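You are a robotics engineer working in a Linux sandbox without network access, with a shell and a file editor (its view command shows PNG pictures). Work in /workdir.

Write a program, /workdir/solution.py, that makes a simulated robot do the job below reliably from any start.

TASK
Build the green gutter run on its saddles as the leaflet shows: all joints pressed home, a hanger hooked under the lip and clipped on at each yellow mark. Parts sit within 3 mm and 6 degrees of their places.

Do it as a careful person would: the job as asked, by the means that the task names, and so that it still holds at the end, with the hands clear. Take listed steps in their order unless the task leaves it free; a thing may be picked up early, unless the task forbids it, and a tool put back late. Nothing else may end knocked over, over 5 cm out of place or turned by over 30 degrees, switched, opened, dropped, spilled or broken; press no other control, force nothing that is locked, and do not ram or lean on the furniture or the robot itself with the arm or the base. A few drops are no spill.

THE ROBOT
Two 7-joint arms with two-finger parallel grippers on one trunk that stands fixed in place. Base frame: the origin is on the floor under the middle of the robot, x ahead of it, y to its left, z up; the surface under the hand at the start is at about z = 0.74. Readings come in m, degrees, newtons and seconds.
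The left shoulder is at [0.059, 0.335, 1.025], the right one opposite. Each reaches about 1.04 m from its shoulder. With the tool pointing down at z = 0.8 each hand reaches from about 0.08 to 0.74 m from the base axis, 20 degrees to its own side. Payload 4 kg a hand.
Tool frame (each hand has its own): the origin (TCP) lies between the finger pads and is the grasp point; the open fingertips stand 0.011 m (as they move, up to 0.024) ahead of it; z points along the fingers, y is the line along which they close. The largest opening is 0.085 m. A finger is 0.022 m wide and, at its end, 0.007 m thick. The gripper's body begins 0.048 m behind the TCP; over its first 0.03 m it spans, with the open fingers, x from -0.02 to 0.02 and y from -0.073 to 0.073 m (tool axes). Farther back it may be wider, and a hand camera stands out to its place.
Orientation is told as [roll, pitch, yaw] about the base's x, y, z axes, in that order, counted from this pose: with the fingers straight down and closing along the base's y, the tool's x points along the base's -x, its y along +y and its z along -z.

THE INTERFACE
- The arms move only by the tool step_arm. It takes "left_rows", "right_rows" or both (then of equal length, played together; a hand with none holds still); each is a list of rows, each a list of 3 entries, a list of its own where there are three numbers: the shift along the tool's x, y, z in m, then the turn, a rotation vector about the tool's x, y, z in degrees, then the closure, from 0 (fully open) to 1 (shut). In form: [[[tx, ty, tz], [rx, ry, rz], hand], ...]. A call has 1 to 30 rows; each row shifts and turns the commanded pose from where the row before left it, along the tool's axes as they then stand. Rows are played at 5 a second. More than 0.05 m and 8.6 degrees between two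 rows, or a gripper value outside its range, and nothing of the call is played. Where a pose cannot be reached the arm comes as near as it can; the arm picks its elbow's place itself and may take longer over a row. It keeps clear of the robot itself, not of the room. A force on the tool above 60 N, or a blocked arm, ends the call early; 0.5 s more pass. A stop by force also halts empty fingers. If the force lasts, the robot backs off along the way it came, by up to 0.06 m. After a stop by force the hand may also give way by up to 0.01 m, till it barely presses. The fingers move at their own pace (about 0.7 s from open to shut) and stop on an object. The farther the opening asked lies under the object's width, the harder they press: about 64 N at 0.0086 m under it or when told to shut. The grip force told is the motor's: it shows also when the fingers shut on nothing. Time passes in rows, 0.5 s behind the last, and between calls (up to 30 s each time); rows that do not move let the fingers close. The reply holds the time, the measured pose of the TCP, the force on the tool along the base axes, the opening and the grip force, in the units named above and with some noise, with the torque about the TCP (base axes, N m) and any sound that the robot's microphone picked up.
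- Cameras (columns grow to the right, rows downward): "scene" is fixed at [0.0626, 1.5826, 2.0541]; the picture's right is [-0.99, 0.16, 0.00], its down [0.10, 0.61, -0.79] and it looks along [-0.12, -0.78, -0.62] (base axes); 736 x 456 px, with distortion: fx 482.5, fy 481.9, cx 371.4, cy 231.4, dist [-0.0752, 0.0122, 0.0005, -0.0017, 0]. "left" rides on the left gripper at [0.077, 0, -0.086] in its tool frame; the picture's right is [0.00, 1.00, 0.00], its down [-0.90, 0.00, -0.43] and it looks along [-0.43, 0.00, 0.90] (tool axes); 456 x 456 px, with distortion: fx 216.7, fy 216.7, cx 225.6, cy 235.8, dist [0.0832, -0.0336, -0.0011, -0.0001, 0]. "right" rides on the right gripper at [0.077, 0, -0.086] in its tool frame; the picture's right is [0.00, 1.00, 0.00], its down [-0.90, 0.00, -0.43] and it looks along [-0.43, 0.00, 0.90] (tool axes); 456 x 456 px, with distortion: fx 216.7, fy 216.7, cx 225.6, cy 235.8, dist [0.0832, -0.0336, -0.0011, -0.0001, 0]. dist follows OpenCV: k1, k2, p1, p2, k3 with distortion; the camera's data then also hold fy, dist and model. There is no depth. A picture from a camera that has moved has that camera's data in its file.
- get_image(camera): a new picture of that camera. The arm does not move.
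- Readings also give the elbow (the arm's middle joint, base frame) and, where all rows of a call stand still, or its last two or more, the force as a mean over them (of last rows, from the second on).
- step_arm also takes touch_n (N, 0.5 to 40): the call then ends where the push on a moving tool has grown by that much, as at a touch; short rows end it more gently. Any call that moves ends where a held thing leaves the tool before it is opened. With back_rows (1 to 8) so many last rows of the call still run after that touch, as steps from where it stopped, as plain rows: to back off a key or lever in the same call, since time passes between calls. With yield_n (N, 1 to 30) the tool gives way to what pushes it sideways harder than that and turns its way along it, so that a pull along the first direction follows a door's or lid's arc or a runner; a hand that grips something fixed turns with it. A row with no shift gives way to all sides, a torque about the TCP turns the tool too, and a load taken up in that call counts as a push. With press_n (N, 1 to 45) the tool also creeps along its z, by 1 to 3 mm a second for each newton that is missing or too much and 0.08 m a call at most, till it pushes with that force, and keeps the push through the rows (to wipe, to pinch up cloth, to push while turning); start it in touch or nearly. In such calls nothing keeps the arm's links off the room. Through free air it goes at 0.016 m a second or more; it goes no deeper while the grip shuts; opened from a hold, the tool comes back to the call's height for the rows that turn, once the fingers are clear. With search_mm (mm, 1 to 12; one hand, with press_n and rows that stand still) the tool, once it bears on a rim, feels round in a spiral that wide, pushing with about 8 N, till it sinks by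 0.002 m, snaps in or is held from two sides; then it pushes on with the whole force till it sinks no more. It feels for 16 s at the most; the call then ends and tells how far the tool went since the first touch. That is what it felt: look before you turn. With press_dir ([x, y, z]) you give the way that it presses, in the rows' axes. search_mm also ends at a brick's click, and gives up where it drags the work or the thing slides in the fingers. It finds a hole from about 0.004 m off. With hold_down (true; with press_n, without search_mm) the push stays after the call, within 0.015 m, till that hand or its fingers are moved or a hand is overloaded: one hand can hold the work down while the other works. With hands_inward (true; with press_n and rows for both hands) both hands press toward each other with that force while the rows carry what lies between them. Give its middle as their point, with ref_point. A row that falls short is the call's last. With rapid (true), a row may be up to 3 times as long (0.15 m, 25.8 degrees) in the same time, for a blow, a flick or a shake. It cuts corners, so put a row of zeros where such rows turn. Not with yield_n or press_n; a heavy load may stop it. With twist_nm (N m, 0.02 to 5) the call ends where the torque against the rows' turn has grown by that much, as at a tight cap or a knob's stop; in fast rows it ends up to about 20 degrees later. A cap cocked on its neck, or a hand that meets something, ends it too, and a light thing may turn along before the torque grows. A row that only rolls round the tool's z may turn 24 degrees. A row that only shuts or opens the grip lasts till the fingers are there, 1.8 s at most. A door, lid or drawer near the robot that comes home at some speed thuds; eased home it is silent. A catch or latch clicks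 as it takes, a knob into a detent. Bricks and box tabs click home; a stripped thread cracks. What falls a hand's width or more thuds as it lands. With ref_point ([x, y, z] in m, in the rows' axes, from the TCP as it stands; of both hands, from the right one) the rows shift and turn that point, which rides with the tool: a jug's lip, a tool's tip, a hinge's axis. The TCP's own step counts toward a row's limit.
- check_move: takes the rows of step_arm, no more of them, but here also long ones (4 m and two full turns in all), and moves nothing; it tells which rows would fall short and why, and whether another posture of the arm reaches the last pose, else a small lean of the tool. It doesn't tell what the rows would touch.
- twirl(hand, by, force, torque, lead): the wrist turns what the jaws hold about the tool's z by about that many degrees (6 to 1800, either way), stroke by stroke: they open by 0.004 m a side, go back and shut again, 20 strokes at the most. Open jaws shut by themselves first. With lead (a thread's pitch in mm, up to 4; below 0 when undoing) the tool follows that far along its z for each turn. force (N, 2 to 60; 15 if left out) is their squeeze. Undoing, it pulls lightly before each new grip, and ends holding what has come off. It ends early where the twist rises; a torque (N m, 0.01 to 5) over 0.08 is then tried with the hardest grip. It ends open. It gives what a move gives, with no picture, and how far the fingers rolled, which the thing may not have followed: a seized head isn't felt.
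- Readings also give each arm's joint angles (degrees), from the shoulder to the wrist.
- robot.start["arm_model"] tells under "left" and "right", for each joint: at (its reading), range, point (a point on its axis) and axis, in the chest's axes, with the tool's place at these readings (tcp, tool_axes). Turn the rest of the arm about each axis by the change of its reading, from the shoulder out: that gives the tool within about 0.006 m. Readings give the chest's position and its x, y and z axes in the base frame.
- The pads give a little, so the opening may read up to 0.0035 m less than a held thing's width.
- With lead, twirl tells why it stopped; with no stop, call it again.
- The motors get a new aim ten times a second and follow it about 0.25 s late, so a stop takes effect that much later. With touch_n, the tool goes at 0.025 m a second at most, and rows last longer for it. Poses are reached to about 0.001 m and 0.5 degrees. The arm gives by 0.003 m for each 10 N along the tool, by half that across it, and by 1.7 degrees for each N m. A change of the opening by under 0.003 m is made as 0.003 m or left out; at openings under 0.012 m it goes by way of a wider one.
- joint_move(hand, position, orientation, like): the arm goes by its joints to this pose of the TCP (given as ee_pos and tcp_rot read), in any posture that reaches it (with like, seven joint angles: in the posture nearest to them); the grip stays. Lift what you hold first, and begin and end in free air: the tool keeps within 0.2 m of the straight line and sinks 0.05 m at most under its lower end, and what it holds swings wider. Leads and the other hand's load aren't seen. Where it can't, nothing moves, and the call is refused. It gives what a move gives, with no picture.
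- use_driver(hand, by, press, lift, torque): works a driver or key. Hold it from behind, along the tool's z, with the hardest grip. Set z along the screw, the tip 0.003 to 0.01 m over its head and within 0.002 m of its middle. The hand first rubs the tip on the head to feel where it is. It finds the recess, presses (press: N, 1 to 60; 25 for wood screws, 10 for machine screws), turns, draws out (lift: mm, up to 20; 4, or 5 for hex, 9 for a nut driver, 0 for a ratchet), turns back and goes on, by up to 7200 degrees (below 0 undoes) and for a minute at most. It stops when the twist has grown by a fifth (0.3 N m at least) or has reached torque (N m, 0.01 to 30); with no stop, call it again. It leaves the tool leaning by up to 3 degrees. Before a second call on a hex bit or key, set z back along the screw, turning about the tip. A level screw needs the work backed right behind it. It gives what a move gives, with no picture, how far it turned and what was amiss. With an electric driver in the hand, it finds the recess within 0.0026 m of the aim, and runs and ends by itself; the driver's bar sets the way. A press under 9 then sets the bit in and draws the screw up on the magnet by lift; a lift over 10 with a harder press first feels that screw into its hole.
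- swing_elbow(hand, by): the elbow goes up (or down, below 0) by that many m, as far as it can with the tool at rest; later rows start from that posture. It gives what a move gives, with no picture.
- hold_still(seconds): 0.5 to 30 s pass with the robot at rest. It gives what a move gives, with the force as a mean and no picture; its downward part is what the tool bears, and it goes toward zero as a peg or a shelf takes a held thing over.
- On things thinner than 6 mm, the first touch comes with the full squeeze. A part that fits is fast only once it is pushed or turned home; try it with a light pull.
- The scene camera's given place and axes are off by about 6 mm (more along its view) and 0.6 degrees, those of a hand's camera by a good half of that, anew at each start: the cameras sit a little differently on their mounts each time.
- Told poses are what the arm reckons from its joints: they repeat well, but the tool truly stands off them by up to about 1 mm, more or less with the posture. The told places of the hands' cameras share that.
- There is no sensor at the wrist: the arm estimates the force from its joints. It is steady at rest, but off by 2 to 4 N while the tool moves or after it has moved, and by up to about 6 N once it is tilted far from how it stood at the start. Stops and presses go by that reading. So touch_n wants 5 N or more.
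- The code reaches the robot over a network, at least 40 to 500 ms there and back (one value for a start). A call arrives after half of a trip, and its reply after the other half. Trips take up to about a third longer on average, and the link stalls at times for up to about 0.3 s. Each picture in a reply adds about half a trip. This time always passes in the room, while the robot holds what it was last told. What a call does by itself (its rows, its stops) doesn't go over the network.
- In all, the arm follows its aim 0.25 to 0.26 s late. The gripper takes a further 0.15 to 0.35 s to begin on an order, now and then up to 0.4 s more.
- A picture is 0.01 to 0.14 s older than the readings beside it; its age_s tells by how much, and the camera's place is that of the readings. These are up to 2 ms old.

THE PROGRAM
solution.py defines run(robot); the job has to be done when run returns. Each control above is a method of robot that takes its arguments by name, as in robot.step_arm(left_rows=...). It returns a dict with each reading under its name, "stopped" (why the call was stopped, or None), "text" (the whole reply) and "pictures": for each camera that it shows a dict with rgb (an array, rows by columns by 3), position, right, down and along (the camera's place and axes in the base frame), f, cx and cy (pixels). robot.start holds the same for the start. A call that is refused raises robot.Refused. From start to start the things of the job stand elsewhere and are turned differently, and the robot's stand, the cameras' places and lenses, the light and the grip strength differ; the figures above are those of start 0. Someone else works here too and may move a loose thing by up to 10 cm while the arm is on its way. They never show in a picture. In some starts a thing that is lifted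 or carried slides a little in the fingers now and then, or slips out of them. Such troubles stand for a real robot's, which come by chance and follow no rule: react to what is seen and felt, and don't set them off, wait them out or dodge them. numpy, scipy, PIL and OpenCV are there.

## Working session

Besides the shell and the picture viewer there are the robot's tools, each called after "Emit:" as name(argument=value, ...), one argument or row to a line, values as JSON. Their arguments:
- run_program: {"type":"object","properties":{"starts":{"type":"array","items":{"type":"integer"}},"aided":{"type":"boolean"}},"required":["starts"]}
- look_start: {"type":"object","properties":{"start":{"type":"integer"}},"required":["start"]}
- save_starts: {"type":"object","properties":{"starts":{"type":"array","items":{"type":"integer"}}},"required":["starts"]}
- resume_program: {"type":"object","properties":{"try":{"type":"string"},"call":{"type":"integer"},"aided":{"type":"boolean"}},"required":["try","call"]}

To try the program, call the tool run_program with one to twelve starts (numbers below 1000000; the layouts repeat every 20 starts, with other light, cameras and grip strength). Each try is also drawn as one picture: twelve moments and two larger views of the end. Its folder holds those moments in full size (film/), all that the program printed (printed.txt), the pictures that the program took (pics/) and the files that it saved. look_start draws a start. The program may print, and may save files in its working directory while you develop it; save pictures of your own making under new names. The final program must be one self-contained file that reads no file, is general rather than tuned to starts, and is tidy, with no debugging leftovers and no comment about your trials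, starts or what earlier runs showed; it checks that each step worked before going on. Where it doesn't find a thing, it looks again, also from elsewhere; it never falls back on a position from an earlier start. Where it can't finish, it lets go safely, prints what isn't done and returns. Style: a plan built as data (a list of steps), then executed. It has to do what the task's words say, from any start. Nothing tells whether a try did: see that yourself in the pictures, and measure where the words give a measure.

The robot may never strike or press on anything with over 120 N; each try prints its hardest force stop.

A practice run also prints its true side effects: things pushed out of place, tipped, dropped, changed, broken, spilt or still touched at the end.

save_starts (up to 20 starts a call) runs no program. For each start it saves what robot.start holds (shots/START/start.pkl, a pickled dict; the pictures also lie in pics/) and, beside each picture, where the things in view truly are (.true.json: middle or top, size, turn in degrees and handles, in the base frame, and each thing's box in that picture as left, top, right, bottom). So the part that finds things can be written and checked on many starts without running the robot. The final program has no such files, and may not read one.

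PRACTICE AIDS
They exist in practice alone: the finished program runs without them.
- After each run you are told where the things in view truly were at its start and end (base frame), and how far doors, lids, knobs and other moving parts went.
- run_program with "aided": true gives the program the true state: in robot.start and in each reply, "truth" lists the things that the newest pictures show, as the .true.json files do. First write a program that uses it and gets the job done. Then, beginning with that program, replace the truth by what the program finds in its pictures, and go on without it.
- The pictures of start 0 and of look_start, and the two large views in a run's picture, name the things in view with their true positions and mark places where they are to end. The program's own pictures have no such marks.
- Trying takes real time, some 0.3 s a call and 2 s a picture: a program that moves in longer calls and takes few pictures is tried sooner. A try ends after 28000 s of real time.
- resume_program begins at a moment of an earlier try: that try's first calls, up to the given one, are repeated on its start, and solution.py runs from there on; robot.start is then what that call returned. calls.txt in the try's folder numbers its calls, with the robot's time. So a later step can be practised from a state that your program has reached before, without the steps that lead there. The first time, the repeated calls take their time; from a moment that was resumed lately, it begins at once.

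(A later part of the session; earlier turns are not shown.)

```bash
cd /workdir && cat src/j_steps.py
```

```text
# ---------------------------------------------------------------- the steps

SIDE = 15.0  # from the TCP to the flat side of the open gripper
SADDLE = -238.0  # the near face of the short gutter's first saddle
HARDEST = 54  # the most that a joint is pressed with
ATTEMPTS = 5  # at each step
HOOKING = [(-30, 110, 30), (-36, 64, 30), (-47, 63.5, 30), (-52, 65, 30), (-56.5, 67, 22), (-59, 67.5, 15), (-58, 67.5, 8),
           (-55, 67, 4), (-54, 67, 0)]  # the way of a hanger's heel: x, z and tilt


def hanger_place(y, x, z, tilt):
    """A hanger whose heel, the foot of its hook, is at this place, with its back end raised by the tilt."""
    return at(x, y, z) @ turn("y", -tilt) @ at(58.5, 0, -6)


class Job(Handling):

    # ---- pressing

    def along(self, arm, by):
        """The arm's aim, shifted along the run."""
        return at(*(by * self.long.T[:3, 1])) @ arm.aim

    def end_post(self, arm, yaw, end, gap):
        """Where the side of an open gripper stands square before an end of the run."""
        return self.long.T @ at(8, end + arm.sign * (SIDE + gap), -5) @ down(yaw)

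    def stand_by(self, arm, yaw, end):
        arm.jaws(OPEN)
        self.travel(arm, at(z=125) @ self.end_post(arm, yaw, end, 13))
        self.track_run([self.rig.look(arm)])
        post = self.end_post(arm, yaw, end, 13)
        arm.go(at(z=125) @ post, at(z=30) @ post, speed=100)
        if arm.go(post, touch_n=14, may_stop=True):
            raise Trouble("something is in the way at the gutter's end")
        arm.tare()
        self.posted.append(arm)

    def hold(self, arm, grips):
        """Takes hold of the run with the first of these grips that the hand can reach."""
        room = Room(self.things)
        grip = next((grip for grip in grips if arm.reaches(at(z=60) @ self.long.T @ grip.tool)
                     and self.fits(room, self.long.T @ grip.tool, grip, 14)), None)
        if grip is None:
            raise Trouble(f"the {arm.side} hand finds no hold on the run")
        arm.jaws(OPEN)
        self.travel(arm, self.above(self.long.T @ grip.tool))
        self.track_run([self.rig.look(arm)])
        arm.jaws(grip.opening)
        arm.settle(self.long.T @ grip.tool @ at(z=-48), speed=80)
        if arm.go(self.long.T @ grip.tool, touch_n=14, may_stop=True):
            raise Trouble("the fingers met something at the run")
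        arm.jaws(0)
        arm.tare()
        self.posted.append(arm)

    def squeeze(self, part, share=1.0, square=(), most=HARDEST):
        """Both hands press toward each other, harder and harder, until a part snaps home. Returns whether it did.

        With a share under 1, the right hand takes only that much of the push and a saddle the rest.
        The hands that are to stay square work against the tilt that the push gives them."""
        arms, attitudes = self.rig.arms, {arm: arm.aim[:3, :3] for arm in square}
        span = self.left.T[1, 3] - self.right.T[1, 3]
        try:
            for want in range(5, most + 1, 4):
                if self.rig.snaps or self.left.T[1, 3] - self.right.T[1, 3] < span - 22:
                    break
                pushes = vec(*(arm.sign * arm.force @ self.long.T[:3, 1] for arm in arms))
                steps = (0.7 * (want * vec(1, share) - (pushes if share < 1 else pushes.mean()))).clip(-3, 4)
                # An arm that lags far behind its aim soon counts as blocked, so the last push is a brief one.
                last = most == HARDEST and (want > most - 4 or max(apart(arm.T, arm.aim)[0] for arm in arms) > 32)
                if last:
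                    steps = max(most - pushes[0], 8) * vec(1, share ** 0.5)
                goals = {arm: self.along(arm, -arm.sign * step) for arm, step in zip(arms, steps.clip(None, 20))}
                for arm, attitude in attitudes.items():
                    goals[arm] = goals[arm] @ screw(0.7 * unscrew(pose(rotation=arm.T[:3, :3].T @ attitude)))
                if self.rig.go({arm: [T] for arm, T in goals.items()}, speed=100 if last else 15, pause=2, may_stop=True) or last:
                    break
        finally:
            if self.rig.snaps:
                self.join(part)
            self.rig.go({arm: [arm.T] for arm in self.rig.arms}, speed=40, pause=2, may_stop=True)
        return part in self.run

    def press_home(self, arm, part, **how):
        """Lifts a sleeve that has come in low till it bears the gutter's end, which sets its height, and presses it on."""
        for _ in range(3):
            arm.go(at(z=4.5) @ arm.aim, speed=10)
            if self.squeeze(part, **how):
                return
        raise Trouble(f"the {part.name} does not snap")

    def press_down(self, arm, most, step=4.0):
        """Presses straight down until a snap or this force."""
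        for _ in range(int(45 / step)):
            if self.rig.snaps or arm.force[2] > most or arm.creep(at(z=-step) @ arm.aim, speed=25, may_stop=True):
                break
        arm.go(arm.T, speed=40, may_stop=True)
        return self.rig.snaps > 0

    def join(self, part):
        """Counts a part as fixed to the run."""
        part.T = self.long.T @ part.seat
        self.run.append(part)
        self.rig.snaps = 0
        for arm in self.rig.arms:
            arm.load, arm.trail = None, []

    def lies_at(self, part, place, within):
        if part.T is None:
            self.seek(part)
        return part.shape.gap(part.T, self.long.T @ place) < within

    # ---- the leaflet's steps

    def put_joiner(self, joiner):
        """The joiner is held by its lip, and a saddle backs its floor against the other hand's push."""
        left, right = self.rig.arms
        self.take([joiner], [right], [joiner.seat])
        self.stand_by(left, 90, LONG)
        self.bring(right, at(0, -38, -2) @ joiner.seat)
        left.go(self.end_post(left, 90, LONG, 0), speed=20)
        self.slide_on(right, at(z=-2) @ joiner.seat)
        slide = SADDLE + JOINER + 4 - (inv(self.board.T) @ self.long.T @ joiner.seat)[1, 3]
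        self.rig.go({arm: [self.along(arm, slide)] for arm in self.rig.arms}, speed=30, pause=2)
        self.press_home(right, joiner, share=0.53)
        self.place_run(self.board.T @ self.home)
        self.rig.go({left: [self.end_post(left, 90, LONG, 16)], right: [self.tool_for(right, joiner.seat)]}, speed=30)
        right.settle(self.tool_for(right, joiner.seat))
        self.let_go(right)
        self.raise_hands()

    def slide_on(self, arm, place):
        """Slides the held part along the run into its place, against the other hand.

        Where its rim catches, it is drawn back and tried a little to one side."""
        clear, goal = arm.aim, self.tool_for(arm, place)
        for x, z in ((0, 0), (2, 0), (-2, 0), (0, 2), (2, 2), (-2, 2), (0, -2)):
            aside = at(*self.long.T[:3, :3] @ (x, 0, z))
            arm.go(*([aside @ clear] if x or z else []), aside @ goal, speed=20, pause=2)
            if sum(hand.sign * (hand.T[1, 3] - hand.aim[1, 3]) for hand in self.rig.arms) < 7:  # else both are held apart
                if x or z:
                    arm.go(goal, speed=10)
                return
            arm.go(aside @ clear, speed=30)
        raise Trouble(f"the {arm.load.name} catches on the way in")

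    def put_short(self, short):
        left, right = self.rig.arms
        if not self.lies_at(short, at(y=-4) @ short.seat, 6):
            self.take([short], [right], [short.seat])
            self.stand_by(left, 90, LONG)
            astray = inv(self.board.T @ self.home) @ self.long.T
            saddled = inv(astray) @ at(y=astray[1, 3] - 38) @ short.seat
            self.bring(right, at(z=16) @ saddled)
            right.go(self.tool_for(right, at(z=1.5) @ saddled), touch_n=8, may_stop=True)
            if not self.lies_at(short, saddled, 5):
                raise Trouble("the short gutter does not sink into its saddles")
            right.go(self.tool_for(right, at(0, -36, 1) @ short.seat), speed=20)
            left.go(self.end_post(left, 90, LONG, 0), speed=20)
            self.slide_on(right, at(0, -2, 0.5) @ short.seat)
            self.let_go(right)
            self.withdraw(right)
        else:
            self.stand_by(left, 90, LONG)
            left.go(self.end_post(left, 90, LONG, 0), speed=20)
        end = (inv(self.long.T) @ short.T)[1, 3] - SHORT
        self.stand_by(right, 270, end)
        right.go(self.end_post(right, 270, end, 0), speed=20)
        if not self.squeeze(short):
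            raise Trouble("the short gutter does not snap")
        self.rig.go({arm: [self.along(arm, arm.sign * 10)] for arm in self.rig.arms}, speed=30)
        self.raise_hands()

    def read_marks(self):
        for lean, y in ((-35, 0), (-25, 0), (-35, -160), (-35, 160)):
            arm = self.left if y > 0 else self.right
            self.travel(arm, self.viewpoint(arm, apply(self.long.T, (40, y - 257 * (y == 0), 0)), (0, lean, 180), 220))
            views = [self.rig.look(arm)]
            self.track_run(views)
            for gutter in (self.long, self.named("short gutter")):
                for mark in yellow_marks(gutter, views, self.without(gutter)):
                    mark += (inv(self.long.T) @ gutter.T)[1, 3]
                    if all(abs(mark - known) > 20 for known in self.marks):
                        self.marks = sorted([*self.marks, mark])
            if len(self.marks) == 3:
                return
        raise Trouble("the three yellow marks are not found")

    def put_hanger(self, number):
        y = self.marks[number]
        way = [hanger_place(y, *point) for point in HOOKING]
        hangers = [part for part in self.loose if part.name == "hanger"]
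        arm = self.take([part for part in hangers if part.last_seen is not None][:1] or hangers, self.rig.arms, [way[0], way[-1]])
        hanger = arm.load
        hanger.seat = hanger_place(y, -55, 67.5, 0)
        self.bring(arm, way[0])
        arm.go(self.tool_for(arm, way[1]), speed=60)
        self.aim_at(arm, way[1])
        arm.go(*(self.tool_for(arm, place) for place in way[2:4]), speed=20, pause=0)
        self.sight(arm)
        arm.go(*(self.tool_for(arm, place) for place in way[3:6]), speed=20, spin=10, pause=0)
        self.sight(arm)
        if np.linalg.norm(arm.force) > 12:
            raise Trouble("the hanger's hook does not go under the lip")
        for place in way[5:]:
            arm.creep(self.tool_for(arm, place), speed=20, spin=10)
        self.press_down(arm, 30, 5)
        self.sight(arm)
        if not self.lies_at(hanger, hanger.seat, 5):
            raise Trouble("the hanger does not clip on")
        self.let_go(arm)
        self.join(hanger)
        self.withdraw(arm)

    def lower_into(self, arm, heights):
        """Lowers the held part, by sight, through these heights over its seat and on till it is borne."""
        part = arm.load
        self.travel(arm, self.tool_for(arm, at(z=heights[0]) @ part.seat))
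        for height in heights[1:]:
            self.aim_at(arm, at(z=height) @ part.seat)
        arm.go(self.tool_for(arm, part.seat), touch_n=9, may_stop=True)
        arm.go(arm.T, speed=20)
        if not self.lies_at(part, part.seat, 13):
            raise Trouble(f"the {part.name} does not go in")

    def put_outlet(self, outlet):
        if not self.lies_at(outlet, outlet.seat, 8):
            arm = self.take([outlet], self.rig.arms, [outlet.seat])
            self.lower_into(arm, (125, 90, 36))
            self.let_go(arm, 66)
            outlet.T = self.long.T @ outlet.seat
            arm.go(outlet.T @ at(z=70) @ down(180), speed=60)
        else:
            arm = min(self.rig.arms, key=lambda arm: arm.stretch(outlet.T @ down(180)))
            self.travel(arm, outlet.T @ at(z=150) @ down(180))
        arm.jaws(44)
        arm.go(outlet.T @ at(z=65) @ down(180), speed=60)
        arm.tare()
        arm.go(outlet.T @ at(z=33 + fingertip(44)) @ down(180), speed=25)
        if not self.press_down(arm, HARDEST):
            outlet.lose()
            raise Trouble("the outlet does not snap")
        self.join(outlet)
        self.withdraw(arm, 100)

    def put_strainer(self, strainer):
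        if not self.lies_at(strainer, strainer.seat, 4):
            arm = self.take([strainer], self.rig.arms, [strainer.seat])
            self.lower_into(arm, (115, 70, 28))
            self.let_go(arm, 68)
            self.withdraw(arm)
            agree = fit([strainer], [self.rig.look(arm)], self.things, vec(2, 2, 5, 4, 4, 0.1))
            if agree < SEEN or not self.lies_at(strainer, strainer.seat, 5):
                strainer.lose()
                raise Trouble("the strainer is not seen in the outlet")
        self.join(strainer)

    def carry_cap(self, arm):
        """Takes a cap to the run's end so low that, should it slip, it stands on the board before it leaves the pads."""
        cap = arm.load
        place = at(0, arm.sign * 45, -2) @ cap.seat
        for _ in range(4):
            stand, way = arm.aim, self.way(arm, self.tool_for(arm, place))
            if arm.go(*way, touch_n=9, may_stop=True):
                arm.go(way[0], speed=30)
            else:
                self.sight_across(arm)
                if cap.shape.gap(arm.held, inv(arm.grip.tool)) < 10:
                    arm.trail = []
                    return
                stand = self.long.T @ at(z=cap.slot[2, 3] + 2) @ place @ arm.grip.tool
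            arm.go(at(z=-2) @ stand, touch_n=7, may_stop=True)
            self.let_go(arm, 13)
            arm.settle(stand, speed=30)
            self.grasp(cap, arm, arm.grip, stand)
        raise Trouble(f"the {cap.name} keeps sliding in the fingers")

    def put_cap(self, cap):
        arm, other = self.rig.arms if cap.name == "left cap" else self.rig.arms[::-1]
        self.take([cap], [arm], [cap.seat])
        self.carry_cap(arm)
        if arm is self.left:
            end = self.named("short gutter").seat[1, 3] - SHORT
            self.stand_by(other, 90, end)
            other.go(self.end_post(other, 90, end, 0), speed=20)
        else:
            self.hold(other, cap_grips(self.named("left cap")))
        arm.settle(self.tool_for(arm, at(0, arm.sign * 22, -2) @ cap.seat), speed=40, spin=10)
        arm.tare()
        self.slide_on(arm, at(0, arm.sign * 1.5, -2) @ cap.seat)
        low = arm.T[2, 3]
        self.press_home(arm, cap, square=[arm], most=45)
        arm.go(at(z=low + 3 - arm.T[2, 3]) @ arm.aim, speed=10)
        self.let_go(arm, 15)
        if arm is self.left:
            other.go(self.along(other, -10), speed=30)
        else:
            other.jaws(15)
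        self.raise_hands()

    def centre_run(self, within=1.5):
        """Sets the run back where the long gutter lay at first, with a hand on the back wall near each end."""
        for leeway in (0, 0.5, 1, 1.5):
            self.inspect()
            home = self.board.T @ self.home
            if max(part.shape.gap(part.T, home @ inv(self.long.T) @ part.T) for part in self.run) < within + leeway:
                return
            far = (-310, -225) if self.named("short gutter") in self.run else ()
            for arm, ys in (self.left, (70, 0, -30) if far else (140, 70, 0)), (self.right, far or (-95,)):
                cap = self.named(f"{arm.side} cap")
                self.hold(arm, wall_grips(ys) + (cap_grips(cap) if cap in self.run else []))
            goals = {arm: home @ inv(self.long.T) @ arm.T for arm in self.rig.arms}
            if self.long.T[2, 3] > home[2, 3] + 1:
                self.rig.go({arm: [at(z=8) @ arm.aim, at(z=12) @ T] for arm, T in goals.items()}, speed=15, spin=10)
            for _ in range(5):
                for arm in goals:
                    arm.aim = arm.T
                self.rig.go({arm: [T] for arm, T in goals.items()}, speed=15, spin=10, pause=2)
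                if max(apart(arm.T, T)[0] for arm, T in goals.items()) < 0.7:
                    break
            self.place_run(home)
            for arm in goals:
                arm.jaws(18)
            for arm in goals:
                self.withdraw(arm)
                arm.jaws(OPEN)
            self.posted = []
        raise Trouble("the run does not come to lie in its place")

    def stand_clear(self):
        """Backs both hands out and lays down what they hold."""
        for arm in sorted(self.rig.arms, key=lambda arm: bool(arm.load)):
            if arm.load:
                arm.retrace()
            elif arm.trail:
                arm.aim = arm.T
                arm.jaws(max(arm.width, 18))
                self.withdraw(arm)
        if self.home is not None:
            self.raise_hands()
        for arm in self.rig.arms:
            if arm.load:
                self.put_down(arm)
            arm.jaws(OPEN)

    def count_losses(self):
        """After a joint has come apart: finds the part that has to be put on again."""
        views = self.inspect()
        ends = [part for part in self.run[1:] if part.slot is not None]
        gone = [cap for cap in ends if fit([cap], views, self.things, vec(1, 1, 1, 1, 1, 1)) < SEEN]
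        for part in gone or [part for part in self.run if part.name in ("joiner", "short gutter")][-1:]:
            self.run.remove(part)
            part.lose()
        self.rig.snaps = self.rig.pops = 0

    def recover(self):
        """Makes ready for another attempt: the hands empty, the run on its saddles."""
        self.stand_clear()
        if self.rig.pops:
            self.count_losses()
        if self.home is not None:
            self.centre_run(6)


@dataclass
class Step:
    what: str
    action: Callable
    part: str = None  # the part that it puts on the run
    number: int = None  # which hanger
    failures: int = 0
    finished: bool = False

    def done(self, job):
        if self.part is None:
            return self.finished
        return sum(part.name == self.part for part in job.run) > (self.number or 0)

    def carry_out(self, job):
        arguments = [] if self.part is None else [job.named(self.part) if self.number is None else self.number]
        self.action(job, *arguments)
        self.finished = True


def plan():
    return [Step("find the board and the parts", Job.survey),
            Step("press the joiner onto the long gutter", Job.put_joiner, "joiner"),
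            Step("press the short gutter into the joiner", Job.put_short, "short gutter"),
            Step("find the yellow marks", Job.read_marks),
            *(Step(f"hook and clip on hanger {number + 1}", Job.put_hanger, "hanger", number) for number in range(3)),
            Step("press the outlet into its hole", Job.put_outlet, "outlet"),
            Step("set the strainer into the outlet", Job.put_strainer, "strainer"),
            Step("press on the left cap", Job.put_cap, "left cap"),
            Step("press on the right cap", Job.put_cap, "right cap"),
            Step("set the run in its place on the saddles", Job.centre_run)]


def execute(job, steps):
    """Carries out the steps in their order; after a trouble it goes on with the first one that is not done."""
    troubled, refused = False, job.rig.robot.Refused
    while todo := [step for step in steps if not step.done(job)]:
        step = todo[0]
        if step.failures == ATTEMPTS:
            with suppress(Trouble, refused):
                job.stand_clear()
            print("not done:", "; ".join(step.what for step in todo))
            return
        try:
            if troubled:
                job.recover()
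            else:
                step.carry_out(job)
            troubled = False
        except (Trouble, refused) as trouble:
            print(f"{step.what}: {trouble}")
            troubled = True
            step.failures += 1
    print("the gutter run is built")


def run(robot):
    execute(Job(robot), plan())
```

```bash
cd /workdir && cat src/a_base.py src/b_shapes.py src/f_robot.py
```

```text
"""Builds the green gutter run on its saddles.

Lengths are in mm, angles in degrees and forces in N. A pose is a 4 x 4 matrix. The gutter's
parts share one frame: x across the run toward the back wall, y along it, z up from its floor.
"""
from contextlib import suppress
from dataclasses import dataclass
from functools import cache
from typing import Callable

import cv2
import numpy as np
from scipy.linalg import eigh
from scipy.ndimage import label
from scipy.optimize import least_squares, minimize
from scipy.spatial import cKDTree
from scipy.spatial.transform import Rotation as Rot


class Trouble(Exception):
    """Something did not go as planned."""


# ---------------------------------------------------------------- geometry

def vec(*values):
    return np.array(values, float)


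def unit(v):
    return v / np.maximum(np.linalg.norm(v, axis=-1, keepdims=True), 1e-9)


def pose(place=(0, 0, 0), rotation=np.eye(3)):
    T = np.eye(4)
    T[:3, :3], T[:3, 3] = rotation, place
    return T


def at(x=0.0, y=0.0, z=0.0):
    return pose((x, y, z))


def turn(axis, degrees):
    return pose(rotation=Rot.from_euler(axis, degrees, degrees=True).as_matrix())


def screw(six):
    """The pose of a shift and a rotation vector (radians)."""
    return pose(six[:3], Rot.from_rotvec(six[3:]).as_matrix())


def unscrew(T):
    return np.r_[T[:3, 3], Rot.from_matrix(T[:3, :3]).as_rotvec()]


def inv(T):
    return np.linalg.inv(T)


def apply(T, points):
    return np.asarray(points, float) @ T[:3, :3].T + T[:3, 3]


def apart(A, B):
    """Distance and angle between two poses."""
    six = unscrew(inv(A) @ B)
    return np.linalg.norm(six[:3]), np.degrees(np.linalg.norm(six[3:]))


def down(yaw):
    """The tool with its fingers down. Its camera is on the +x side at 180, on the +y side at 270."""
    return turn("z", yaw) @ turn("y", 180)


def stance(T):
    """A tool pose as place, lean and yaw: straight lines in these keep the wrist away from its stop."""
    lean = unit(np.cross((0, 0, -1), T[:3, 2])) * np.arccos(np.clip(-T[2, 2], -1, 1))
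    side = Rot.from_rotvec(-lean).apply(T[:3, 1])
    return np.r_[T[:3, 3], np.degrees(lean[:2]), np.degrees(np.arctan2(-side[0], side[1])) % 360]


def lean_of(T):
    return np.degrees(np.arccos(np.clip(-T[2, 2], -1, 1)))


def from_stance(s):
    return screw(np.r_[s[:3], np.radians(s[3:5]), 0]) @ down(s[5])


# ---------------------------------------------------------------- shapes

WOOD, GREEN, GREY, METAL, WIRE, WHITE, BLACK, YELLOW, HAND, ELSE = range(10)


def skin(rows, front, back=None):
    """The flat four-sided faces between rows of points, with the stuff seen from either side."""
    r = np.asarray(rows, float)
    faces = np.stack([r[:-1, :-1], r[:-1, 1:], r[1:, 1:], r[1:, :-1]], axis=2).reshape(-1, 4, 3)
    return faces, np.tile([front, front if back is None else back], (len(faces), 1))


def section(outline, y):
    return [(x, y, z) for x, z in outline]


def sheet(outline, y0, y1, front, back=None):
    return skin([section(outline, y0), section(outline, y1)], front, back)


def block(outline, y0, y1, stuff):
    """A solid with this outline in x and z."""
    ring = [*outline, outline[0]]
    hub = [np.mean(outline, axis=0)] * len(ring)
    return skin([section(hub, y0), section(ring, y0), section(ring, y1), section(hub, y1)], stuff)


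def box(x0, x1, y0, y1, z0, z1, stuff):
    return block([(x0, z0), (x1, z0), (x1, z1), (x0, z1)], y0, y1, stuff)


def lathe(outline, stuff, sides=24):
    """A round thing with this outline in radius and z."""
    a = np.linspace(0, 2 * np.pi, sides + 1)
    return skin([np.c_[r * np.cos(a), r * np.sin(a), np.full(sides + 1, z)] for r, z in outline], stuff)


def moved(T, piece):
    return apply(T, piece[0]), piece[1]


class Shape:
    """Faces, with points along their edges (for pictures) and all over them (for clearances)."""

    def __init__(self, *pieces, spacing=4.0, is_round=False, rings=()):
        self.is_round, self.rings = is_round, rings  # rings: radius and height of a cage's wires
        self.faces, self.stuff = (np.concatenate(column) for column in zip(*pieces))
        self.normals = unit(np.cross(self.faces[:, 2] - self.faces[:, 0], self.faces[:, 3] - self.faces[:, 1]))
        edges, cloud, owner = {}, [], []
        for k, face in enumerate(self.faces):
            for side in range(4):
                ends = np.round(face[[side, (side + 1) % 4]], 2) + 0.0
                edges.setdefault(frozenset(map(tuple, ends)), []).append((k, side))
            sides = np.linalg.norm(face - np.roll(face, -1, axis=0), axis=1)
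            u, v = (g.reshape(-1, 1) for g in np.meshgrid(
                *(np.linspace(0, 1, int(max(sides[i], sides[i + 2]) / spacing) + 2) for i in (0, 1))))
            cloud.append((face[0] * (1 - u) + face[1] * u) * (1 - v) + (face[3] * (1 - u) + face[2] * u) * v)
            owner += [k] * len(u)
        cloud = np.concatenate(cloud)
        _, kept = np.unique(np.round(cloud / (0.6 * spacing)), axis=0, return_index=True)
        self.cloud, self.cloud_face = cloud[kept], np.array(owner)[kept]
        marks = []
        for ends, users in edges.items():
            (k, side), (other, _) = users[0], users[-1]
            flush = len(users) > 1 and abs(self.normals[k] @ self.normals[other]) > 0.9999
            if len(ends) == 2 and not (flush and set(self.stuff[k]) == set(self.stuff[other])):
                n = int(np.ceil(np.linalg.norm(np.subtract(*ends)) / spacing))
                marks += [(k, side, (i + 0.5) / n) for i in range(n)]
        k, side, share = np.array(marks).T
        a, b = (self.faces[k.astype(int), (side.astype(int) + i) % 4] for i in (0, 1))
        self.edge, self.tangent = a + share[:, None] * (b - a), unit(b - a)
        self.middle = (self.cloud.min(axis=0) + self.cloud.max(axis=0)) / 2

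    def gap(self, A, B):
        """How far the shape's farthest point moves from one pose to the other. A round shape's spin doesn't count."""
        points = self.cloud[::7] * (0, 0, 1) if self.is_round else self.cloud[::7]
        return np.linalg.norm(apply(A, points) - apply(B, points), axis=1).max()


GUTTER = [(64.5, 89.5), (62.5, 83), (62.5, 0.5), (-19, 0), (-20, 12), (-30.5, 16.5), (-35.5, 23.5), (-40.5, 35),
          (-45.5, 51), (-49.5, 60), (-55, 65.5), (-61.5, 68.5), (-63, 80.5), (-54, 87), (-53, 80.5)]
SLEEVE = [(66, 89.5), (66, -3.5), (-23, -3.5), (-23, 10), (-35, 15), (-52, 60), (-65.5, 65.5), (-65, 87.5)]
FLARE = [(67.2, 90), (67.2, -4.2), (-24.3, -4.2), (-24.3, 9), (-36, 14.7), (-54, 59), (-67, 65), (-67, 89.8)]
STRAP = [(-57.2, 22.1), (-62.3, 15.4), (-58.3, 5.4), (0.9, -0.6), (13.4, 27.9), (24.8, 26.3), (39, 21.7), (45.7, 1.9),
         (52.9, 1.3), (58.1, 4.3), (58.9, 29.6), (62.7, 29.9), (61.7, 19), (63.7, 15.2)]
TUBE = [(21, 0), (22.8, 0), (23.9, 31), (29.3, 31), (29.3, 33), (22.5, 33), (21, 0)]
CAGE = [(0, 0), (18.1, 0.5), (20.1, 18), (26.5, 22.6), (27.3, 55.7), (7.3, 75.5), (0, 75.5)]
LONG, SHORT, JOINER = 160.2, 95.0, 30.1  # half their lengths
HOLE, HOLE_RADIUS = (21.7, 20.0), 24.5
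BOARD_X, BOARD_Y, BOARD_TOP = (-249.5, 108.5), (-549.7, 349.3), -36.0  # in the long gutter's frame


def gutter_shape(half, hole=None):
    pieces = [sheet(GUTTER[:3], -half, half, GREEN, GREY), sheet(GUTTER[3:], -half, half, GREEN, GREY)]
    if hole is None:
        return Shape(*pieces, sheet(GUTTER[2:4], -half, half, GREEN, GREY))
    (back, _), (front, _) = GUTTER[2:4]
    a = np.linspace(0, np.pi, 17)
    xs, ys = hole[0] + HOLE_RADIUS * np.cos(a), HOLE_RADIUS * np.sin(a)
    line = [(x, 0) for x in (back, *xs, front)]
    rims = [[(x, hole[1] + sign * y, 0) for (x, _), y in zip(line, (0, *ys, 0))] for sign in (-1, 1)]
    return Shape(*pieces, skin([section(line, -half), rims[0]], GREEN, GREY),
                 skin([rims[1], section(line, half)], GREEN, GREY))


def joiner_shape():
    return Shape(skin([section(FLARE, -JOINER), section(SLEEVE, -25.3), section(SLEEVE, 25.3), section(FLARE, JOINER)], GREEN))


def cap_shape(inward):
    """Its plate lies at y = 0."""
    ring = [*SLEEVE, SLEEVE[0]]
    return Shape(skin([section([(0, 70)] * len(ring), 0), section(ring, 0)], GREEN),
                 skin([section(SLEEVE, 0), section(SLEEVE, 9.7 * inward), section(FLARE, 14 * inward)], GREEN))


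def hanger_shape():
    bolt = lathe([(0, -2.75), (3.4, -2.75), (3.4, 2.75), (1.9, 2.75), (1.9, 85), (0, 85)], BLACK, 8)
    return Shape(sheet(STRAP, -11.2, 11.2, METAL), moved(at(-28.7, 0, 35.7) @ turn("y", 107.4), bolt), spacing=3)


def outlet_shape():
    return Shape(lathe(TUBE, WHITE), is_round=True)


def strainer_shape():
    return Shape(lathe(CAGE, WIRE), is_round=True, rings=[(26.3, 56), (20, 19.5)])


def board_shape():
    """The board with its saddles and the caps' slots, in the frame of a long gutter that lies in its place."""
    pieces = [box(*BOARD_X, *BOARD_Y, BOARD_TOP - 12, BOARD_TOP, WOOD)]
    for y in (105, -105, -253, -317):
        pieces += [box(-33, 77, y - 15, y + 15, BOARD_TOP, 0, WOOD), box(-33, -23.5, y - 15, y + 15, 0, 9, WOOD),
                   box(67.5, 77, y - 15, y + 15, 0, 9, WOOD)]
    for y in (280.5, 255.5, -452.5, -477.5):
        pieces.append(box(-27, 73, y - 4, y + 4, BOARD_TOP, -20, WOOD))
    return Shape(*pieces)


def fingertip(width):
    """How far the fingertips stand ahead of the TCP."""
    return np.sqrt(57 ** 2 - (width / 2 - 5.1) ** 2) - 32.3


@cache
def hand_shape(width):
    """The gripper at this opening, in its tool frame. Outlines are given in y and the distance behind the TCP."""
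    y, h = width / 2, -fingertip(width)
    elbow = vec(56, 56) + vec(17, 19) * width / 85
    links = [([(y, h), (y + 7, h), (y + 12, h + 38), (y, h + 38)], 11),
             ([(y + 1, h + 38), (y + 13, h + 37), (y + 31, h + 48), elbow, elbow + (-4, 12), (30, 92), (y + 4, h + 50)], 14),
             ([(y + 2, h + 44), (y + 12, h + 42), (y + 15, h + 50), (19, 80), (7, 78)], 19.5)]
    pieces = [moved(turn("z", side) @ turn("x", 180), block(outline, -half, half, HAND))
              for outline, half in links for side in (90, -90)]
    return Shape(*pieces, box(-12, 12, -22, 22, -60, -48, HAND), box(-20, 20, -33, 33, -80, -56, HAND), box(-30, 30, -37, 37, -100, -78, HAND),
                 lathe([(0, -98), (39, -98), (45, -160), (48, -310)], HAND, 12), box(-55, -30, -16, 16, -120, -82, HAND),
                 box(35, 100, -22, 22, -120, -92, HAND), spacing=5)


# ---------------------------------------------------------------- the robot

OPEN = 85.0
EYE = vec(77, 0, -86)  # a hand's camera in its tool frame


class Relief:
    """The height of the tallest thing at each place."""

    def __init__(self, things, margin=0):
        points = np.concatenate([apply(thing.T, thing.shape.cloud) for thing in things])
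        self.low = points[:, :2].min(axis=0) - 40
        cells = ((points[:, :2] - self.low) / 2).astype(int)
        heights = np.full(cells.max(axis=0) + 20, points[:, 2].min(), np.float32)
        np.maximum.at(heights, tuple(cells.T), points[:, 2])
        self.heights = cv2.dilate(heights, np.ones((3 + margin // 2 * 2,) * 2))

    def room(self, points):
        """How far these points could sink before one of them touches."""
        cells = ((points[:, :2] - self.low) / 2).astype(int).clip(0, np.array(self.heights.shape) - 1)
        return np.min(points[:, 2] - self.heights[tuple(cells.T)])


class Room:
    """How near points come to a set of things."""

    def __init__(self, things):
        self.tree = cKDTree(np.concatenate([apply(thing.T, thing.shape.cloud) for thing in things]))

    def touches(self, points, margin):
        """The number of points that are within the margin of something."""
        return int(np.isfinite(self.tree.query(points, distance_upper_bound=margin)[0]).sum())


class Arm:
    """One arm: what it reads, what it was last told and what it holds."""

    def __init__(self, rig, side):
        self.rig, self.side, self.camera = rig, side, Camera()
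        self.sign = 1 if side == "left" else -1
        self.aim, self.closure, self.zero = self.T, 0.0, np.zeros(3)
        self.trail = []  # the poses it has passed since it was last in free air
        self.load = self.grip = self.likeness = None  # the part in the hand, how it was gripped, and how it looked
        self.held = None  # that part's pose in the tool frame

    @property
    def other(self):
        return self.rig.right if self is self.rig.left else self.rig.left

    def read(self, name):
        return np.array(self.rig.now[f"{self.side}_{name}"], float)

    @property
    def T(self):
        return pose(1000 * self.read("ee_pos"), Rot.from_euler("xyz", self.read("tcp_rot"), degrees=True).as_matrix()) @ down(0)

    @property
    def width(self):
        return float(1000 * self.read("gripper_width"))

    @property
    def hand(self):
        return Thing("hand", hand_shape(round(self.width)), self.T)

    @property
    def bulk(self):
        """Points all over the hand and what it holds, in the tool frame."""
        points = hand_shape(round(self.width)).cloud
        return np.r_[points, apply(self.held, self.load.shape.cloud)] if self.load else points

    @property
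    def force(self):
        return self.read("wrist_force") - self.zero

    @property
    def twisted(self):
        """Whether the arm has drifted far from its working posture."""
        return abs(self.read("joint angles")[2]) > 100 or self.read("joint angles")[5] < 10

    def lose(self):
        part, self.load = self.load, None
        part.lose()
        return Trouble(f"the {part.name} has slipped out of the hand")

    def tare(self):
        if np.linalg.norm(self.read("wrist_force")) > 14:
            raise Trouble(f"the {self.side} hand bears on something")
        self.zero = self.read("wrist_force")

    def stretch(self, T):
        """The distance from the shoulder to the wrist with the tool at this pose."""
        return np.linalg.norm(apply(T, (0, 0, -309.5)) - (59, self.sign * 335, 1025))

    def reaches(self, T):
        return 265 < self.stretch(T) < 708 and 55 < stance(T)[5] < 305

    def can_pass(self, *way):
        """Asks the robot whether the arm could go through these poses."""
        corners = [stance(T) for T in (self.aim, *way)]
        poses = [from_stance(s) for a, b in zip(corners, corners[1:]) for s in np.linspace(a, b, 6)[1:]]
        rows = [self.row(A, B) for A, B in zip([self.aim, *poses], poses)]
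        try:
            return "every row is in reach" in self.rig.robot.check_move(**{f"{self.side}_rows": rows})["text"]
        except self.rig.robot.Refused:
            return False

    def track(self, way, speed, spin, pause):
        """One pose for each row of a way through these poses."""
        last, poses = stance(self.aim), []
        for goal in map(stance, way):
            step = goal - last
            swing = np.linalg.norm(step[3:5]) + abs(step[5])
            rows = int(np.ceil(5 * max(np.linalg.norm(step[:3]) / speed, swing / spin, 0.1)))
            poses += [from_stance(last + step * min(k / rows, 1)) for k in range(1, rows + pause + 1)]
            last = goal
        return poses

    def row(self, A, B):
        six = unscrew(inv(A) @ B)
        return [(six[:3] / 1000).tolist(), np.degrees(six[3:]).tolist(), self.closure]

    def row_to(self, T):
        last, self.aim = self.aim, T
        return self.row(last, T)

    def go(self, *way, **how):
        return self.rig.go({self: way}, **how)

    def settle(self, T, **how):
        """Goes to a pose in free air and makes up for what the arm falls short by."""
        self.go(T, **how)
        self.aim = self.T
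        if apart(self.T, T)[0] > 0.6:
            self.go(T, speed=30)

    def creep(self, T, **how):
        """Goes on to a pose and makes up for how far the hand has strayed along y."""
        self.aim = at(y=np.clip(self.T[1, 3] - self.aim[1, 3], -1, 1)) @ self.aim
        return self.go(T, **how)

    def feel_for_gap(self):
        """Presses down lightly and feels round till what the hand holds sinks in."""
        rows = {f"{self.side}_rows": [self.row(self.T, self.T)] * 30}
        self.rig.call("step_arm", **rows, press_n=8, press_dir=(-self.T[2, :3]).tolist(), search_mm=6)
        self.aim = self.T

    def retrace(self):
        """Goes back into free air the way it came."""
        gaps = [sum(apart(self.T, T)) for T in self.trail]
        way = [self.T]
        for T in reversed(self.trail[:int(np.argmin(gaps)) or 1] if gaps else []):
            if sum(apart(way[-1], T)) > 2.5:
                way.append(T)
        self.go(*way, speed=50, spin=15, may_stop=True)
        self.aim, self.trail = self.T, []

    def jaws(self, width):
        closure = float(np.clip(1 - width / OPEN, 0, 1))
        if closure != self.closure:
            self.closure = closure
            self.go(self.aim, pause=0)


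class Rig:
    """Both arms, their cameras and the microphone."""

    def __init__(self, robot):
        self.robot, self.now = robot, robot.start
        self.snaps = self.pops = 0  # how often a joint has been heard to go home, and to come apart
        self.arms = self.left, self.right = Arm(self, "left"), Arm(self, "right")
        self.first_views = [View(robot.start["pictures"][arm.side], arm.camera, [arm.hand]) for arm in self.arms]

    def call(self, control, **arguments):
        self.now = getattr(self.robot, control)(**arguments)
        heard = "".join(line for line in self.now["text"].splitlines() if line.startswith("heard:"))
        self.snaps, self.pops = self.snaps + heard.count("snap"), self.pops + heard.count("pop")
        for arm in self.arms:
            if arm.load:
                arm.load.T = arm.T @ arm.held
        return self.now["stopped"]

    def go(self, ways, speed=200.0, spin=40.0, pause=1, may_stop=False, **how):
        """Takes one arm or both along their ways; returns why that was stopped, if it may be."""
        tracks = {arm: arm.track(way, speed, spin, pause) for arm, way in ways.items()}
        length, pops = max(map(len, tracks.values())), self.pops
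        for arm, way in ways.items():
            arm.trail += [arm.T, *way[:-1]]
        for first in range(0, length, 30):
            rows = {f"{arm.side}_rows": [arm.row_to(track[min(k, len(track) - 1)]) for k in range(first, min(first + 30, length))]
                    for arm, track in tracks.items()}
            stopped = self.call("step_arm", **rows, **how)
            if self.pops > pops:
                raise Trouble("a joint has come apart")
            if stopped:
                for arm in tracks:
                    arm.aim = arm.T
                    if arm.load and "left the tool" in stopped and f"{arm.side} hand" in stopped:
                        raise arm.lose()
                if may_stop:
                    return stopped
                if "left the tool" not in stopped:
                    raise Trouble(f"a move was stopped: {stopped}")
                return self.go({arm: way[-1:] for arm, way in ways.items()}, speed, spin, pause, **how)
        return None

    def look(self, arm):
        picture = self.robot.get_image(camera=arm.side)["pictures"][arm.side]
        return View(picture, arm.camera, [a.hand for a in self.arms])
```

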